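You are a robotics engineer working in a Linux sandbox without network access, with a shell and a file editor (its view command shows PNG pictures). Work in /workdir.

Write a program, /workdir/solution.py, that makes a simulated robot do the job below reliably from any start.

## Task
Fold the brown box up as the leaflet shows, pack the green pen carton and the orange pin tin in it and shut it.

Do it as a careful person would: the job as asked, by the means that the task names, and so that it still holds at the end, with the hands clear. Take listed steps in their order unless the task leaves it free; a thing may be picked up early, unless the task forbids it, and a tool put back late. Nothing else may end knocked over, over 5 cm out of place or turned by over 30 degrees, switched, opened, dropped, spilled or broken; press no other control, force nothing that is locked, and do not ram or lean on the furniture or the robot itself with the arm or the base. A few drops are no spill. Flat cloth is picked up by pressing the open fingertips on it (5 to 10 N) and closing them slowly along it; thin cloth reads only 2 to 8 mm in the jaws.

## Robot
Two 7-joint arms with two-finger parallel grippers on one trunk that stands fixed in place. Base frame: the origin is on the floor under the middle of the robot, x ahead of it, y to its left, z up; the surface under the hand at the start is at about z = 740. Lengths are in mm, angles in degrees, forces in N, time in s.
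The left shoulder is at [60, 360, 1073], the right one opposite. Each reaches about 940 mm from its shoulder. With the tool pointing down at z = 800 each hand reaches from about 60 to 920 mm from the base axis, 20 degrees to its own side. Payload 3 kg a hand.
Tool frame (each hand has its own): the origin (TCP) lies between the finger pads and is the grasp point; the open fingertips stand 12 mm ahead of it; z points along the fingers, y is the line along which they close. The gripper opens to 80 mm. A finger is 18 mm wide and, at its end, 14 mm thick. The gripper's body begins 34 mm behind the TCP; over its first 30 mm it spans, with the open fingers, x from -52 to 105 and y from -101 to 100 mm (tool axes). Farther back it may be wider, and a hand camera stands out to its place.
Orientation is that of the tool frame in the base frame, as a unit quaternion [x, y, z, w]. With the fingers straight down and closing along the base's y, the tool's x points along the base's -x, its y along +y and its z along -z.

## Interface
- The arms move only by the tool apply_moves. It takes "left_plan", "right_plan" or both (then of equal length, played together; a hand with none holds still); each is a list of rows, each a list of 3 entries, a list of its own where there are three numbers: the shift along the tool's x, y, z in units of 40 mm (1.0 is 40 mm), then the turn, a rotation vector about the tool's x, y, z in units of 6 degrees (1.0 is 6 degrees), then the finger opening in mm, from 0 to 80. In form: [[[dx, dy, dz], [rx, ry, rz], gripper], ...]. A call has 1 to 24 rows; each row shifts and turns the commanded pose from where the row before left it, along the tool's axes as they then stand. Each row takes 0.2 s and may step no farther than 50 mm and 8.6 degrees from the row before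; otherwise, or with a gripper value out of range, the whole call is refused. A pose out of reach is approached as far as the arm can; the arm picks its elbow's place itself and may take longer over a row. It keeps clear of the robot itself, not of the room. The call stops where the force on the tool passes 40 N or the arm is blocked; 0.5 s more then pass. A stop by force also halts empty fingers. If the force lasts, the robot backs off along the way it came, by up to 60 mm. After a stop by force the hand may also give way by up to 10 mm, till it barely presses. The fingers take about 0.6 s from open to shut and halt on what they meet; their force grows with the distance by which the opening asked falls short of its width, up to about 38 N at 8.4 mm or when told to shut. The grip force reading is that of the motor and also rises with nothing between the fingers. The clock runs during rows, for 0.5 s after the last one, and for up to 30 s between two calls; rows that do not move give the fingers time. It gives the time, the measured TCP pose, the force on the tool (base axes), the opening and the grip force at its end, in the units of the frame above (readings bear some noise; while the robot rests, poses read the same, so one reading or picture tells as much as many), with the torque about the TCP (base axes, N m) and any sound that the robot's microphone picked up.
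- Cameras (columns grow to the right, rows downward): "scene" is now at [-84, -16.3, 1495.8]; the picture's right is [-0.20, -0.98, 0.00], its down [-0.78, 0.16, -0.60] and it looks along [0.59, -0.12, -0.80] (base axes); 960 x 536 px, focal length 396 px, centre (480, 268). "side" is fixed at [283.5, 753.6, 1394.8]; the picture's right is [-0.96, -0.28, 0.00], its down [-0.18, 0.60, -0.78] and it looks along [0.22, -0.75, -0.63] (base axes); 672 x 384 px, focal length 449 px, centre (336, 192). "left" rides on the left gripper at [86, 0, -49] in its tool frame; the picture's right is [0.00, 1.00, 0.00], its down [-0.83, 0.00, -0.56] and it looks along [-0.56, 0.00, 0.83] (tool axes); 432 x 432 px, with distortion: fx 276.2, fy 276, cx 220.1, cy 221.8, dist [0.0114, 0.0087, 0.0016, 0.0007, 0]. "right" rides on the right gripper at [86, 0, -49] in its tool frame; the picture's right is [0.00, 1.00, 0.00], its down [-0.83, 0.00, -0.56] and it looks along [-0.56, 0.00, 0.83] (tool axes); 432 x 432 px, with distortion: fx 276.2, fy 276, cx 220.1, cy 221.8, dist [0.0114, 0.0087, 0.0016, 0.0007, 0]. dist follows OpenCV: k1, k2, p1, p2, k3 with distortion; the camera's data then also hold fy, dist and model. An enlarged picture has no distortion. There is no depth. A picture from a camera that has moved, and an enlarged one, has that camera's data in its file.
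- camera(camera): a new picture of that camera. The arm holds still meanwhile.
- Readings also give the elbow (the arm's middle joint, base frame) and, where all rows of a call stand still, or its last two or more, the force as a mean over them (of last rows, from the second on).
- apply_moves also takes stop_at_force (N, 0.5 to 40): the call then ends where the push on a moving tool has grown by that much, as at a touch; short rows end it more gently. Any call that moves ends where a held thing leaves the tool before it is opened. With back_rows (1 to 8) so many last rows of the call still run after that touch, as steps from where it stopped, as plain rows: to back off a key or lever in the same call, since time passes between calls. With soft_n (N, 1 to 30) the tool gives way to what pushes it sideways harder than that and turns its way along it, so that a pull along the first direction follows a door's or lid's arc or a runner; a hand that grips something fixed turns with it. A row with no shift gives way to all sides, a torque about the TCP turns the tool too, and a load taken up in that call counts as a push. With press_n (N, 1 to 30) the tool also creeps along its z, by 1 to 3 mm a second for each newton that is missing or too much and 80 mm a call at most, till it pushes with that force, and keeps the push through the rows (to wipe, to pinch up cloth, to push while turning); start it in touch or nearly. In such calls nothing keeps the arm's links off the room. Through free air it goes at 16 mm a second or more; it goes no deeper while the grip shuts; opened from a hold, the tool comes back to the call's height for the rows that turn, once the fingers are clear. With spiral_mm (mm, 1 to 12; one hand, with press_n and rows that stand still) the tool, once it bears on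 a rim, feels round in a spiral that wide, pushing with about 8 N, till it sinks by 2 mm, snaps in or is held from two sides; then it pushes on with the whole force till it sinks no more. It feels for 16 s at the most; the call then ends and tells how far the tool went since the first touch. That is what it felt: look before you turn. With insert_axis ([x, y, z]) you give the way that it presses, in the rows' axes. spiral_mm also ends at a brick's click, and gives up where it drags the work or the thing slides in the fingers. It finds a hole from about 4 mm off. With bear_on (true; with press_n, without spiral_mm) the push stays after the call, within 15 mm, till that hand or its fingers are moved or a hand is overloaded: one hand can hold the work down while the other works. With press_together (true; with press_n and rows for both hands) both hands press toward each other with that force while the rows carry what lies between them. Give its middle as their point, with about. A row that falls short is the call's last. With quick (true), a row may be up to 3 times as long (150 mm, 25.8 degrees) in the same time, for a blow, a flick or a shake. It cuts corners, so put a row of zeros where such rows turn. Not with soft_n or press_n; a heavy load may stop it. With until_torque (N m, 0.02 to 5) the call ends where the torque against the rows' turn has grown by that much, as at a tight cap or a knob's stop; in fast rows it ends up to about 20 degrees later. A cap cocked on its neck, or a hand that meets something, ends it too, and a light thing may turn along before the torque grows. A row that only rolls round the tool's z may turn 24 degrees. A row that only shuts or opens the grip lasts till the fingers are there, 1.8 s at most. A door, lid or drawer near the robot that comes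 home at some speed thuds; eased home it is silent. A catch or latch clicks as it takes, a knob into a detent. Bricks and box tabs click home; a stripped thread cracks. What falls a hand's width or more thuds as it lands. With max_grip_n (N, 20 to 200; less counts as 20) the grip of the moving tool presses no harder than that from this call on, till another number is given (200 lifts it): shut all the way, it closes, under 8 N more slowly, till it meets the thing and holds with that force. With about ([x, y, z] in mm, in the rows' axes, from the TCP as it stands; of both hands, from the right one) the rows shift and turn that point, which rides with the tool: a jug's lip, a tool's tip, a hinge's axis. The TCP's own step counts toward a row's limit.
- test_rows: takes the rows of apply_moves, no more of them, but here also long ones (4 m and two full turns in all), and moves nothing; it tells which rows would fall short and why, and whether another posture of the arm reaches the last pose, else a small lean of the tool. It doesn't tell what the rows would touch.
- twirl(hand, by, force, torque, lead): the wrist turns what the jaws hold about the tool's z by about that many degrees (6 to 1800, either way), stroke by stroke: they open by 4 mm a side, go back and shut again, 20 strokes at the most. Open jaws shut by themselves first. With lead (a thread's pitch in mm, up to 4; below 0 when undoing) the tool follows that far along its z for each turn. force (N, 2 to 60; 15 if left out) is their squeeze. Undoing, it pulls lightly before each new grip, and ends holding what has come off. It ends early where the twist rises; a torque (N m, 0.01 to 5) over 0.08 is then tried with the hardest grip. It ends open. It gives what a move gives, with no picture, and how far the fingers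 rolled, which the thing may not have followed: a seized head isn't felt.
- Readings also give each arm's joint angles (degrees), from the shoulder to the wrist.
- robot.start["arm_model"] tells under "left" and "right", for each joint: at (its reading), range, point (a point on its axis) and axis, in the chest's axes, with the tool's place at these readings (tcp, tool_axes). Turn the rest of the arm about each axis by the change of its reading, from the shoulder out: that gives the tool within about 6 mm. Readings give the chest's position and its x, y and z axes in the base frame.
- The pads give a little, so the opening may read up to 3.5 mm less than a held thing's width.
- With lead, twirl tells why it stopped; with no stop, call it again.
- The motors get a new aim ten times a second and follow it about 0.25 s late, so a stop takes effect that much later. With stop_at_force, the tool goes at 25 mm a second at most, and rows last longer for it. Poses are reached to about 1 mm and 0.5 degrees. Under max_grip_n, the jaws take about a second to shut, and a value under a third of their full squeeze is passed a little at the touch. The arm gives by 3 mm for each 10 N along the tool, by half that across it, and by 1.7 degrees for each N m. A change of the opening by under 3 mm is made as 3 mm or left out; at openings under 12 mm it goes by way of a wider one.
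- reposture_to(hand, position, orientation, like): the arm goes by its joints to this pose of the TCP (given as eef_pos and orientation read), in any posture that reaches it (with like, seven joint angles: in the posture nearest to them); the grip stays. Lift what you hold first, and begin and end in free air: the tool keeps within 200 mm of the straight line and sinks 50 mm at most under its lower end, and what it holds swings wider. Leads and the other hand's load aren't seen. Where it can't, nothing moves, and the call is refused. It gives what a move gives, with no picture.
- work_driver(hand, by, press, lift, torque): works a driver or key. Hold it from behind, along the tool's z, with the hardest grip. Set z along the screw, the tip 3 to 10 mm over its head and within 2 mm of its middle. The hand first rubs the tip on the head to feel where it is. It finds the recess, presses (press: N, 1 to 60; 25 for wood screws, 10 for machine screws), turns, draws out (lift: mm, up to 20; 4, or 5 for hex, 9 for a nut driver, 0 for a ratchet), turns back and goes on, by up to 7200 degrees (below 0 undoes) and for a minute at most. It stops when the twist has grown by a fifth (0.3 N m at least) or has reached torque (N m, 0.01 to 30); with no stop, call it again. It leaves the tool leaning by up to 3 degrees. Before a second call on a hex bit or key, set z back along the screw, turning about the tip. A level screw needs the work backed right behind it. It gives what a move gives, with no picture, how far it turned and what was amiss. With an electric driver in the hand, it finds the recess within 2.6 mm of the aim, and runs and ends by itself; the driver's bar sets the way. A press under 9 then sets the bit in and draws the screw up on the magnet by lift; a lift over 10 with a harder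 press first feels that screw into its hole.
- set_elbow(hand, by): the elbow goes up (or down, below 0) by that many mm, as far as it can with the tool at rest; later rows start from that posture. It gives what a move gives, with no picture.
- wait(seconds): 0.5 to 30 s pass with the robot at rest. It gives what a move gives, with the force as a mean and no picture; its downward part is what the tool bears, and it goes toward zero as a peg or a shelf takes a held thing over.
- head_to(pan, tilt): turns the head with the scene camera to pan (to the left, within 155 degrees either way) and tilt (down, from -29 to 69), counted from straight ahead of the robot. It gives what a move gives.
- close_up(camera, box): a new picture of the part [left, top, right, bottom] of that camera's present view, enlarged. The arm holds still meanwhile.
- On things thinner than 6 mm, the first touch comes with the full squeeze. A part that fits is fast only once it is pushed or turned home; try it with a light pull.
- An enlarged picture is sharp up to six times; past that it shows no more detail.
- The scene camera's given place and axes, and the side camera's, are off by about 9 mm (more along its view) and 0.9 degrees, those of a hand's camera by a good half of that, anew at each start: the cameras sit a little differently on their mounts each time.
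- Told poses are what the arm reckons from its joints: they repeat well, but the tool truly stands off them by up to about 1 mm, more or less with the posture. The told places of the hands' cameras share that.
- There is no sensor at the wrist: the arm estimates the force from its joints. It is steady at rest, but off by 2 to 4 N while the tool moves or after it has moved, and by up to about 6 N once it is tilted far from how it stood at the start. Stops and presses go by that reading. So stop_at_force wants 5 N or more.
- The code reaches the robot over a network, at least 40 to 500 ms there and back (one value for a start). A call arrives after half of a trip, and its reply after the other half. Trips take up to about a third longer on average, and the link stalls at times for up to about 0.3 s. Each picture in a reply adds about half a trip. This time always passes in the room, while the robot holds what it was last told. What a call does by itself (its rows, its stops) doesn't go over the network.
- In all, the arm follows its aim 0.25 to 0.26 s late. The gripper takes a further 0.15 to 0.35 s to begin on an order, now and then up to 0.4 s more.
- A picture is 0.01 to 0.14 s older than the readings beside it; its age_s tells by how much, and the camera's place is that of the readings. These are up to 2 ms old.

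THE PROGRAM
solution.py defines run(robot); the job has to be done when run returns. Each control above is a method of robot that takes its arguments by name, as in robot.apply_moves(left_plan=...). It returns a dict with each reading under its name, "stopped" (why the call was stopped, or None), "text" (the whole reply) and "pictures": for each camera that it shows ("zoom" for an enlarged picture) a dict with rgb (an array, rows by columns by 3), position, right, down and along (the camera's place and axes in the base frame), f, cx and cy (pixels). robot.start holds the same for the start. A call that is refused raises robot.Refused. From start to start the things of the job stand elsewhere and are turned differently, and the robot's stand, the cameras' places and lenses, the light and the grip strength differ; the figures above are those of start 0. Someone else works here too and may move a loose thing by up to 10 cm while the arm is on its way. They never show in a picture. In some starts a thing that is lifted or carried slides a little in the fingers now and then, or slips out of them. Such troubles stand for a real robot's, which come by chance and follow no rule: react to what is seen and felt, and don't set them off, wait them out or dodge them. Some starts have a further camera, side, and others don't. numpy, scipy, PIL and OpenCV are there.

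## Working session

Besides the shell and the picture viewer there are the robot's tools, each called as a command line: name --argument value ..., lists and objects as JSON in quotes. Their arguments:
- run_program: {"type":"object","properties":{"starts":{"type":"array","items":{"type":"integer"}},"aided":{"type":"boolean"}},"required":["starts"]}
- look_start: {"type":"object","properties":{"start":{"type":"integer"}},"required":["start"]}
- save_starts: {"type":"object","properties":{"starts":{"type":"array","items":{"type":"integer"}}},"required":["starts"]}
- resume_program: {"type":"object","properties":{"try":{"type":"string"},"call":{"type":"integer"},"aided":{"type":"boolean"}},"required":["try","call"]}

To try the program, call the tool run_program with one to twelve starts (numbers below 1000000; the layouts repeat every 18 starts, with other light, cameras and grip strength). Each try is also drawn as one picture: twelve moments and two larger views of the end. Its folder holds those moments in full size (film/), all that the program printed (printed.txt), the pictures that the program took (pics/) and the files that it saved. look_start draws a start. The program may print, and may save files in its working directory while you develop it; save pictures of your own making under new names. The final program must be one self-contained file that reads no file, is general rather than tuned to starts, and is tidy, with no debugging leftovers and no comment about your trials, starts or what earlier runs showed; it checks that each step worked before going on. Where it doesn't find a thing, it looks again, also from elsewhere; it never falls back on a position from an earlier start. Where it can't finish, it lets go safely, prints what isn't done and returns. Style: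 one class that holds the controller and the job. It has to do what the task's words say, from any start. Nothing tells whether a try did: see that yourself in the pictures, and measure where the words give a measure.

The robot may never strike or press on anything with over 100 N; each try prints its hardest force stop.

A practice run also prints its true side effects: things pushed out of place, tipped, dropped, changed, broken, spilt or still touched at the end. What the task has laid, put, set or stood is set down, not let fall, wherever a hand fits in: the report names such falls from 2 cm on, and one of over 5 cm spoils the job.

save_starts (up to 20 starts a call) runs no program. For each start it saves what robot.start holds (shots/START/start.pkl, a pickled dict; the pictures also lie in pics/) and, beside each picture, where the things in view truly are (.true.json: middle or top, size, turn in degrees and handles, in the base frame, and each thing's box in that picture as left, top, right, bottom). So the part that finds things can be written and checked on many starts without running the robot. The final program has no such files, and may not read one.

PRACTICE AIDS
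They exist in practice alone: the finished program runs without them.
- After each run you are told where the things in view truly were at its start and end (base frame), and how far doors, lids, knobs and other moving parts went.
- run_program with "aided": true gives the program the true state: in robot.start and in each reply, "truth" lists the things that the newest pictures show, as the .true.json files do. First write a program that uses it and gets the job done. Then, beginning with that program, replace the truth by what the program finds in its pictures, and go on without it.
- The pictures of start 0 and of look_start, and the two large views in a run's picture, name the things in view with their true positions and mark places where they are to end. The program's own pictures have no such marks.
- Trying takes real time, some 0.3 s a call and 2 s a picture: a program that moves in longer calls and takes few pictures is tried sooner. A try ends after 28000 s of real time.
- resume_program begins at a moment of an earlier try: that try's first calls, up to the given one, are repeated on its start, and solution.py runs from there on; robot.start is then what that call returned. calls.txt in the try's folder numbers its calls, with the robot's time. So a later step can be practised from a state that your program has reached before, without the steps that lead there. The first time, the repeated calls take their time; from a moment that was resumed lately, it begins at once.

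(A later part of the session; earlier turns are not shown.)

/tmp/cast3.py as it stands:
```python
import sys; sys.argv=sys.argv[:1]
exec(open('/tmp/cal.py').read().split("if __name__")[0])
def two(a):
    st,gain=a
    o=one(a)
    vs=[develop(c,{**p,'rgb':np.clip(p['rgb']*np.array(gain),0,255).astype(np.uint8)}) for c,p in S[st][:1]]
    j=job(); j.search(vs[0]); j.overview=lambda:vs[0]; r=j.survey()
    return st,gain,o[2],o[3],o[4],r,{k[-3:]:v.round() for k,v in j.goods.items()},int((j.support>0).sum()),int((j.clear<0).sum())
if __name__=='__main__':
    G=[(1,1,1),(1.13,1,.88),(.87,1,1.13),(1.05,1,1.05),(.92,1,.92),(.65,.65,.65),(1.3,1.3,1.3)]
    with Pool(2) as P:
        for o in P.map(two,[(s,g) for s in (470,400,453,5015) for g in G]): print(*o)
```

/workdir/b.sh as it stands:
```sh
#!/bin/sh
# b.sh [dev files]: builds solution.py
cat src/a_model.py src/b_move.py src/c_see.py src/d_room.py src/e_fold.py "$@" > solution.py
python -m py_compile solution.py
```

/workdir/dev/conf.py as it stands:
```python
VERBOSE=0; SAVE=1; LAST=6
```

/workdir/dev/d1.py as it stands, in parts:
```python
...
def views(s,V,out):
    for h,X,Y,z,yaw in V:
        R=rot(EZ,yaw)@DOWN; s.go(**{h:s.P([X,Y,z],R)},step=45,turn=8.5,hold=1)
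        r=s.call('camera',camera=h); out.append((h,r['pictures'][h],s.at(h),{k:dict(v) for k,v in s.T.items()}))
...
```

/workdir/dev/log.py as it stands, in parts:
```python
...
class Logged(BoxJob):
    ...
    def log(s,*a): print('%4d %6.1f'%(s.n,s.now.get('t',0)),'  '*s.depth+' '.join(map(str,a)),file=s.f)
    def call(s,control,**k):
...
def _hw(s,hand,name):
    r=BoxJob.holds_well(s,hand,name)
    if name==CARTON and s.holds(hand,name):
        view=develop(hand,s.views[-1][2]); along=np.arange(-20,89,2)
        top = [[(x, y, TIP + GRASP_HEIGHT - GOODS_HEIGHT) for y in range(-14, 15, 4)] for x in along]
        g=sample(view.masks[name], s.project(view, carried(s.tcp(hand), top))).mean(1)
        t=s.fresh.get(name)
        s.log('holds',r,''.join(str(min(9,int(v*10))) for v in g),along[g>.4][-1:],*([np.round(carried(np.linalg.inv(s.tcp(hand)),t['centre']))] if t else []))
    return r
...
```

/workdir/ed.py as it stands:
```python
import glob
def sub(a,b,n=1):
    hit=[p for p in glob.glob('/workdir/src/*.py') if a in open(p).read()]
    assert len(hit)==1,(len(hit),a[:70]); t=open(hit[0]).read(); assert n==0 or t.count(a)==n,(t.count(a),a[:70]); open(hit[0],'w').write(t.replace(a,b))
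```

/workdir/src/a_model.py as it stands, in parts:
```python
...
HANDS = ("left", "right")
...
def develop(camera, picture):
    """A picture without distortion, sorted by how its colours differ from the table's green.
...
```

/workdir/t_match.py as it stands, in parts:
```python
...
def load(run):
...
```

```bash
cd /workdir && sed -i 's/G=\[.*/G=[(.95,1,.95),(1.07,1,1.07),(.92,1,1.08)]/; s/for s in (470,400,453,5015)/for s in (470,400,453,5015,469,203)/' /tmp/cast3.py; OMP_NUM_THREADS=1 python /tmp/cast3.py | cut -c1-200
```

```text
470 (0.95, 1, 0.95) [True, True] [464.3 215.2 -18.3] (243, 0, 4) True {'ton': array([317., -53., 122.]), 'tin': array([487., -73.,   5.])} 92971 22951
470 (1.07, 1, 1.07) [True, True] [464.3 215.2 -18.3] (244, 0, 3) True {'ton': array([317., -53., 122.]), 'tin': array([487., -73.,   5.])} 92784 22981
470 (0.92, 1, 1.08) [True, True] [464.3 215.2 -18.3] (244, 0, 3) True {'ton': array([317., -53., 122.]), 'tin': array([487., -73.,   5.])} 92971 22985
400 (0.95, 1, 0.95) [False, False] [ 676.3 -604.2 -120.7] (62, 19, 142) True {'ton': array([ 374., -246.,  150.]), 'tin': array([ 509., -179.,  162.])} 145700 79377
400 (1.07, 1, 1.07) [True, True] [414.1  90.4 -16.6] (242, 0, 2) True {'ton': array([ 373., -246.,  149.]), 'tin': array([ 511., -179.,  186.])} 106578 30278
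400 (0.92, 1, 1.08) [True, True] [414.1  90.4 -16.6] (242, 0, 2) True {'ton': array([ 373., -246.,  149.]), 'tin': array([ 511., -180.,  185.])} 106725 30497
453 (0.95, 1, 0.95) [False, False] [ 708.7 -498.4 -110.7] (63, 23, 114) True {'ton': array([507., -19.,  19.]), 'tin': array([ 516., -110.,    0.])} 133779 61062
453 (1.07, 1, 1.07) [True, True] [419.8 165.2   2.3] (200, 4, 28) True {'ton': array([505., -19.,  19.]), 'tin': array([ 516., -110.,  183.])} 85272 16982
453 (0.92, 1, 1.08) [True, True] [419.8 165.2   2.3] (200, 4, 28) True {'ton': array([505., -19.,  18.]), 'tin': array([ 516., -110.,  183.])} 85272 16973
5015 (0.95, 1, 0.95) [False, False] [ 712.3 -600.7 -117.1] (67, 17, 138) True {'ton': array([ 426., -157.,  171.]), 'tin': array([591., -66.,  -4.])} 126743 54828
5015 (1.07, 1, 1.07) [True, True] [426.4 125.8   6.2] (221, 0, 23) True {'ton': array([ 426., -157.,  170.]), 'tin': array([593., -66.,  -3.])} 95727 24823
5015 (0.92, 1, 1.08) [True, True] [426.4 125.8   6.2] (221, 0, 23) True {'ton': array([ 426., -157.,  170.]), 'tin': array([593., -66.,  -3.])} 95723 25146
469 (0.95, 1, 0.95) [True, True] [478.5  21.2   1.4] (238, 0, 8) True {'ton': array([ 655., -229.,   42.]), 'tin': array([ 775., -222.,  162.])} 89416 16260
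469 (1.07, 1, 1.07) [True, True] [478.5  21.3   1.4] (238, 0, 7) True {'ton': array([ 654., -229.,   42.]), 'tin': array([ 775., -222.,  162.])} 89319 17715
469 (0.92, 1, 1.08) [True, True] [478.5  21.2   1.4] (238, 0, 8) True {'ton': array([ 654., -229.,   42.]), 'tin': array([ 775., -222.,  157.])} 89315 18087
203 (0.95, 1, 0.95) [False, False] [ 740.8 -571.1 -114.2] (69, 22, 126) True {'ton': array([ 514., -180.,  150.]), 'tin': array([ 701., -127.,  151.])} 129882 58221
203 (1.07, 1, 1.07) [True, True] [494.5 136.    8.5] (240, 0, 4) True {'ton': array([ 512., -180.,  149.]), 'tin': array([ 701., -128.,  173.])} 86491 16998
203 (0.92, 1, 1.08) [False, False] [494.5 135.9 188.7] (0, 58, 1) True {'ton': array([ 514., -180.,  150.]), 'tin': array([ 697., -128.,  132.])} 108331 44956
```

```bash
cd /workdir && cat > /tmp/e.py <<'E'
from ed import sub
sub('''    greenish = (abs(warm + 0.15) < 0.19) & (warm + cold < -0.15) & (green > np.log(60))
''','''    greenness = -(warm + cold) / 2 * (abs(warm + 0.16) < 0.2) * (green > np.log(60))
    greenish = greenness > max(0.075, np.percentile(greenness, 97) - 0.07)
''')
E
PYTHONPATH=. python /tmp/e.py; sed -i 's/G=\[.*/G=[(.92,1,.92),(1.07,1,1.07),(1,1,1)]/' /tmp/cast3.py; OMP_NUM_THREADS=1 python /tmp/cast3.py | cut -c1-200; OMP_NUM_THREADS=1 python /tmp/cal.py | cut -c1-80
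```

```text
470 (0.92, 1, 0.92) [True, True] [464.3 215.2 -18.3] (243, 0, 3) True {'ton': array([317., -53., 122.]), 'tin': array([487., -73.,   5.])} 92971 22984
470 (1.07, 1, 1.07) [True, True] [464.3 215.2 -18.3] (244, 0, 3) True {'ton': array([317., -53., 122.]), 'tin': array([487., -73.,   5.])} 92784 22981
470 (1, 1, 1) [True, True] [464.3 215.2 -18.3] (244, 0, 3) True {'ton': array([317., -53., 122.]), 'tin': array([487., -73.,   5.])} 92971 22978
400 (0.92, 1, 0.92) [True, True] [414.1  90.4 -16.6] (242, 0, 1) True {'ton': array([ 373., -246.,  149.]), 'tin': array([ 511., -179.,  186.])} 106593 30414
400 (1.07, 1, 1.07) [True, True] [414.1  90.4 -16.6] (242, 0, 2) True {'ton': array([ 373., -246.,  149.]), 'tin': array([ 511., -179.,  186.])} 106578 30278
400 (1, 1, 1) [True, True] [414.1  90.4 -16.6] (242, 0, 2) True {'ton': array([ 373., -246.,  149.]), 'tin': array([ 511., -179.,  186.])} 106694 30501
453 (0.92, 1, 0.92) [True, True] [419.8 165.2   2.3] (200, 4, 28) True {'ton': array([505., -19.,  18.]), 'tin': array([ 516., -110.,  183.])} 85272 16976
453 (1.07, 1, 1.07) [True, True] [419.8 165.2   2.3] (200, 4, 28) True {'ton': array([505., -19.,  19.]), 'tin': array([ 516., -110.,  183.])} 85272 16982
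453 (1, 1, 1) [True, True] [419.8 165.2   2.3] (200, 4, 28) True {'ton': array([506., -19.,  18.]), 'tin': array([ 516., -110.,  183.])} 85272 16971
5015 (0.92, 1, 0.92) [True, True] [426.4 125.8   6.2] (221, 0, 22) True {'ton': array([ 426., -157.,  170.]), 'tin': array([593., -66.,  -3.])} 95723 25149
5015 (1.07, 1, 1.07) [True, True] [426.4 125.8   6.2] (221, 0, 23) True {'ton': array([ 426., -157.,  170.]), 'tin': array([593., -66.,  -3.])} 95727 24823
5015 (1, 1, 1) [True, True] [426.4 125.8   6.2] (221, 0, 22) True {'ton': array([ 426., -157.,  170.]), 'tin': array([593., -66.,  -3.])} 95723 25146
469 (0.92, 1, 0.92) [True, True] [478.5  21.2   1.4] (238, 0, 8) True {'ton': array([ 654., -229.,   42.]), 'tin': array([ 775., -222.,  157.])} 89315 17754
469 (1.07, 1, 1.07) [True, True] [478.5  21.3   1.4] (238, 0, 7) True {'ton': array([ 654., -229.,   42.]), 'tin': array([ 775., -222.,  162.])} 89319 17715
469 (1, 1, 1) [True, True] [478.5  21.2   1.4] (238, 0, 7) True {'ton': array([ 654., -229.,   42.]), 'tin': array([ 775., -222.,  157.])} 89281 17570
203 (0.92, 1, 0.92) [True, True] [494.5 136.    8.5] (240, 0, 4) True {'ton': array([ 512., -180.,  149.]), 'tin': array([ 701., -128.,  173.])} 86664 16956
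203 (1.07, 1, 1.07) [True, True] [494.5 136.    8.5] (240, 0, 4) True {'ton': array([ 512., -180.,  149.]), 'tin': array([ 701., -128.,  173.])} 86491 16998
203 (1, 1, 1) [True, True] [494.5 136.    8.5] (240, 0, 4) True {'ton': array([ 512., -180.,  149.]), 'tin': array([ 701., -128.,  173.])} 86541 16973
3 (1, 1, 1) [True, True] [418.5 165.7   1.8] (189, 4, 34) [(189, 4, 33), (227, 0
201 (1, 1, 1) [True, True] [418.6 165.2   2.2] (192, 3, 32) [(192, 3, 32), (231,
453 (1, 1, 1) [True, True] [419.8 165.2   2.3] (200, 4, 28) [(200, 4, 28), (232,
209 (1, 1, 1) [True, True] [426.4 124.6   6.4] (218, 0, 27) [(218, 0, 27), (251,
371 (1, 1, 1) [True, True] [427.  126.4   6.2] (223, 0, 23) [(223, 0, 23), (252,
389 (1, 1, 1) [True, True] [427.8 125.7   6.3] (225, 0, 23) [(225, 0, 23), (255,
5015 (1, 1, 1) [True, True] [426.4 125.8   6.2] (221, 0, 22) [(221, 0, 22), (252
407 (1, 1, 1) [True, True] [425.6 126.3   6.2] (225, 0, 22) [(225, 0, 21), (252,
```

```bash
cd /workdir && cat > /tmp/wb.py <<'E'
import pickle,glob,cv2,numpy as np,re
def wb(rgb,new):
    red, green, blue = np.log(cv2.GaussianBlur(rgb.astype(np.float32), (0, 0), 0.7) + 4).transpose(2, 0, 1)
    warm, cold = red - green, blue - green
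    if new:
        greenness = -(warm + cold) / 2 * (abs(warm + 0.16) < 0.2) * (green > np.log(60))
        greenish = greenness > max(0.075, np.percentile(greenness, 97) - 0.07)
    else: greenish = (warm < -0.06) & (warm > -0.33) & (cold < -0.03) & (green > np.log(70))
    return np.median(np.append(warm[greenish], [-0.16] * 300)), np.median(np.append(cold[greenish], [-0.14] * 300)), greenish.mean()
np.set_printoptions(precision=2,suppress=True,linewidth=200)
for f in sorted(glob.glob('runs/08[12]*/views.pkl'))+['runs/083_start469/views.pkl']:
    V=pickle.load(open(f,'rb'))[:90]; o=[]
    for cam in ('left','right'):
        vs=[v for v in V if v[1]==cam]
        for new in (0,1):
            A=np.array([wb(v[2]['rgb'],new) for v in vs]); d=abs(A[:,:2]-np.median(A[:,:2],0)).max(1); i=d.argmax()
            o.append('%.2f(%d,%.2f)'%(d[i],vs[i][0],A[i,2]))
    print(f[5:-10],*o)
E
python /tmp/wb.py
```

```text
081_start400 0.01(7,0.34) 0.01(7,0.35) 0.02(53,0.46) 0.02(53,0.47)
081_start436 0.01(373,0.55) 0.01(373,0.55) 0.01(53,0.42) 0.01(53,0.45)
081_start452 0.01(12,0.20) 0.01(12,0.20) 0.01(40,0.44) 0.01(53,0.30)
081_start453 0.01(339,0.53) 0.01(339,0.53) 0.02(53,0.43) 0.02(53,0.43)
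081_start454 0.01(7,0.38) 0.01(7,0.38) 0.02(53,0.41) 0.02(53,0.43)
081_start455 0.01(7,0.33) 0.01(7,0.34) 0.01(17,0.38) 0.01(17,0.39)
081_start456 0.01(12,0.26) 0.01(12,0.26) 0.01(53,0.34) 0.01(53,0.32)
081_start457 0.00(7,0.37) 0.00(7,0.37) 0.01(53,0.45) 0.01(53,0.46)
081_start458 0.01(262,0.19) 0.01(262,0.19) 0.01(449,0.33) 0.01(449,0.33)
081_start459 0.01(12,0.30) 0.01(12,0.32) 0.01(378,0.15) 0.01(378,0.16)
081_start470 0.01(7,0.37) 0.01(7,0.37) 0.01(53,0.28) 0.01(53,0.29)
081_start5006 0.01(12,0.30) 0.01(12,0.30) 0.01(400,0.17) 0.01(400,0.18)
082_start374 0.01(232,0.21) 0.01(232,0.21) 0.01(33,0.47) 0.02(48,0.15)
082_start413 0.01(7,0.34) 0.01(7,0.35) 0.01(36,0.51) 0.15(430,0.05)
082_start452 0.01(363,0.47) 0.01(363,0.48) 0.02(443,0.16) 0.17(33,0.05)
082_start456 0.01(12,0.26) 0.01(12,0.26) 0.01(388,0.18) 0.01(380,0.16)
082_start457 0.00(7,0.38) 0.00(7,0.38) 0.01(33,0.57) 0.14(381,0.05)
082_start458 0.01(6,0.38) 0.01(6,0.38) 0.01(32,0.64) 0.01(367,0.17)
082_start470 0.01(7,0.37) 0.01(7,0.37) 0.02(409,0.12) 0.14(50,0.05)
082_start5010 0.01(12,0.27) 0.01(12,0.27) 0.01(458,0.03) 0.04(458,0.05)
082_start5012 0.01(72,0.25) 0.01(72,0.25) 0.03(388,0.09) 0.13(33,0.05)
082_start5015 0.01(7,0.28) 0.01(7,0.30) 0.03(478,0.10) 0.15(475,0.05)
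083_start469 0.00(122,0.17) 0.00(122,0.17) 0.10(19,0.00) 0.01(17,0.31)
```

```bash
cd /workdir && cat > /tmp/e.py <<'E'
from ed import sub
sub('''    greenish = greenness > max(0.075, np.percentile(greenness, 97) - 0.07)
    warm -= np.median(np.append(warm[greenish], [-0.16] * 300))
    cold -= np.median(np.append(cold[greenish], [-0.14] * 300))
''','''    greenest = greenness > np.percentile(greenness, 96) - 0.06
    tint = tints.setdefault(camera, (np.median(warm[greenest]), np.median(cold[greenest])))
    warm, cold = warm - tint[0], cold - tint[1]
''')
sub('''def develop(camera, picture):
    """A picture without distortion, sorted by how its colours differ from the table's green.

    A pixel's vote is 1 for card, -1 for the table and a little below 0 for anything else.
''','''def develop(camera, picture, tints):
    """A picture without distortion, sorted by how its colours differ from the table's green.

    That green, as each camera renders it, is taken from the camera's first picture and kept in tints.
    A pixel's vote is 1 for card, -1 for the table and a little below 0 for anything else.
''')
sub('''self.call("camera", camera=camera)["pictures"][camera])''','''self.call("camera", camera=camera)["pictures"][camera], self.tints)''')
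sub('''        self.mount = {camera: np.zeros(6) for camera in ("scene", *HANDS)}
''','''        self.mount = {camera: np.zeros(6) for camera in ("scene", *HANDS)}
        self.tints = {}
''')
sub('''            self.mount = {camera: np.zeros(6) for camera in self.mount}
''','''            self.mount, self.tints = {camera: np.zeros(6) for camera in self.mount}, {}
''')
E
PYTHONPATH=. python /tmp/e.py; sed -i "s/vs=\[develop(c,\(.*\)}) for c,p/T={}; vs=[develop(c,\1},T) for c,p/" /tmp/cal.py /tmp/cast3.py; sed -i 's/develop(hand,s.views\[-1\]\[2\])/develop(hand,s.views[-1][2],s.tints)/' dev/log.py; OMP_NUM_THREADS=1 python /tmp/cast3.py | cut -c1-200; OMP_NUM_THREADS=1 python /tmp/cal.py | cut -c1-80; awk 'length>120' src/*.py
cat > /tmp/wb2.py <<'E'
import pickle,cv2,numpy as np
S=pickle.load(open('/tmp/first7.pkl','rb')); D=[]
for st,vs in S.items():
  for i in (0,1,4):
    rgb=vs[i][1]['rgb']
    red, green, blue = np.log(cv2.GaussianBlur(rgb.astype(np.float32), (0, 0), 0.7) + 4).transpose(2, 0, 1)
    warm, cold = red - green, blue - green
    greenness = -(warm + cold) / 2 * (abs(warm + 0.16) < 0.2) * (green > np.log(60))
    a = greenness > np.percentile(greenness, 96) - 0.06
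    b = (warm < -0.06) & (warm > -0.33) & (cold < -0.03) & (green > np.log(70))
    D.append((st,i,np.median(warm[a])-np.median(warm[b]),np.median(cold[a])-np.median(cold[b]),a.mean(),(greenness>.08).mean()))
D=np.array(D); np.set_printoptions(precision=3,suppress=True)
print(np.percentile(D[:,2:],[0,5,50,95,100],axis=0)); print(D[np.argsort(-abs(D[:,2:4]).max(1))[:4]])
E
python /tmp/wb2.py
```

```text
470 (0.92, 1, 0.92) [True, True] [464.3 215.2 -18.3] (243, 0, 3) True {'ton': array([317., -53., 122.]), 'tin': array([487., -73.,   5.])} 92971 22984
470 (1.07, 1, 1.07) [True, True] [464.3 215.2 -18.3] (244, 0, 3) True {'ton': array([317., -53., 122.]), 'tin': array([487., -73.,   5.])} 92971 22934
470 (1, 1, 1) [True, True] [464.3 215.2 -18.3] (244, 0, 3) True {'ton': array([317., -53., 122.]), 'tin': array([487., -73.,   5.])} 92971 22978
400 (0.92, 1, 0.92) [True, True] [414.1  90.4 -16.6] (242, 0, 1) True {'ton': array([ 373., -246.,  149.]), 'tin': array([ 511., -179.,  186.])} 106593 30416
400 (1.07, 1, 1.07) [True, True] [414.1  90.4 -16.6] (242, 0, 2) True {'ton': array([ 373., -246.,  149.]), 'tin': array([ 511., -179.,  186.])} 106578 30246
400 (1, 1, 1) [True, True] [414.1  90.4 -16.6] (242, 0, 2) True {'ton': array([ 373., -246.,  149.]), 'tin': array([ 511., -179.,  186.])} 106694 30501
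453 (0.92, 1, 0.92) [True, True] [419.8 165.2   2.3] (200, 4, 28) True {'ton': array([505., -19.,  18.]), 'tin': array([ 516., -110.,  183.])} 85272 16977
453 (1.07, 1, 1.07) [True, True] [419.8 165.2   2.3] (200, 4, 28) True {'ton': array([505., -19.,  19.]), 'tin': array([ 516., -110.,  183.])} 85272 16977
453 (1, 1, 1) [True, True] [419.8 165.2   2.3] (200, 4, 28) True {'ton': array([506., -19.,  18.]), 'tin': array([ 516., -110.,  183.])} 85272 16973
5015 (0.92, 1, 0.92) [True, True] [426.4 125.8   6.2] (221, 0, 22) True {'ton': array([ 426., -157.,  170.]), 'tin': array([593., -66.,  -3.])} 95723 25149
5015 (1.07, 1, 1.07) [True, True] [426.4 125.8   6.2] (221, 0, 23) True {'ton': array([ 426., -157.,  170.]), 'tin': array([593., -66.,  -3.])} 95727 24776
5015 (1, 1, 1) [True, True] [426.4 125.8   6.2] (221, 0, 22) True {'ton': array([ 426., -157.,  170.]), 'tin': array([593., -66.,  -3.])} 95723 25147
469 (0.92, 1, 0.92) [True, True] [478.5  21.2   1.4] (238, 0, 8) True {'ton': array([ 654., -229.,   42.]), 'tin': array([ 775., -222.,  157.])} 89315 17779
469 (1.07, 1, 1.07) [True, True] [478.5  21.3   1.4] (238, 0, 7) True {'ton': array([ 654., -229.,   42.]), 'tin': array([ 775., -222.,  162.])} 89341 17037
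469 (1, 1, 1) [True, True] [478.5  21.2   1.4] (238, 0, 7) True {'ton': array([ 654., -229.,   42.]), 'tin': array([ 775., -222.,  157.])} 89281 17594
203 (0.92, 1, 0.92) [True, True] [494.5 136.    8.5] (240, 0, 4) True {'ton': array([ 512., -180.,  149.]), 'tin': array([ 701., -128.,  173.])} 86636 16956
203 (1.07, 1, 1.07) [True, True] [494.5 136.    8.5] (240, 0, 4) True {'ton': array([ 512., -180.,  149.]), 'tin': array([ 701., -128.,  173.])} 86491 16992
203 (1, 1, 1) [True, True] [494.5 136.    8.5] (240, 0, 4) True {'ton': array([ 512., -180.,  149.]), 'tin': array([ 701., -128.,  173.])} 86541 16973
3 (1, 1, 1) [True, True] [418.5 165.7   1.8] (189, 4, 34) [(189, 4, 33), (227, 0
201 (1, 1, 1) [True, True] [418.6 165.2   2.2] (192, 3, 32) [(192, 3, 32), (231,
453 (1, 1, 1) [True, True] [419.8 165.2   2.3] (200, 4, 28) [(200, 4, 28), (232,
209 (1, 1, 1) [True, True] [426.4 124.6   6.4] (218, 0, 27) [(218, 0, 27), (251,
371 (1, 1, 1) [True, True] [427.  126.4   6.2] (223, 0, 23) [(223, 0, 23), (252,
389 (1, 1, 1) [True, True] [427.8 125.7   6.3] (225, 0, 23) [(225, 0, 23), (255,
5015 (1, 1, 1) [True, True] [426.4 125.8   6.2] (221, 0, 22) [(221, 0, 22), (252
407 (1, 1, 1) [True, True] [425.6 126.3   6.2] (225, 0, 22) [(225, 0, 21), (252,
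[[-0.01  -0.006  0.108  0.112]
 [-0.    -0.     0.118  0.12 ]
 [ 0.    -0.     0.318  0.323]
 [ 0.001 -0.     0.437  0.442]
 [ 0.116  0.049  0.477  0.481]]
[[469.      4.      0.116   0.049   0.306   0.305]
 [203.      0.     -0.01   -0.006   0.108   0.119]
 [395.      4.      0.001   0.      0.407   0.409]
 [469.      0.      0.001   0.      0.133   0.134]]
```

```bash
cd /workdir && echo "VERBOSE=0; SAVE=1" > dev/conf.py && ./b.sh dev/log.py && rm -f runs/0[0-6]*/views.pkl; df -h /workdir | tail -1
```

```text
/dev/vda        252G  8.9G   73G  11% /
```

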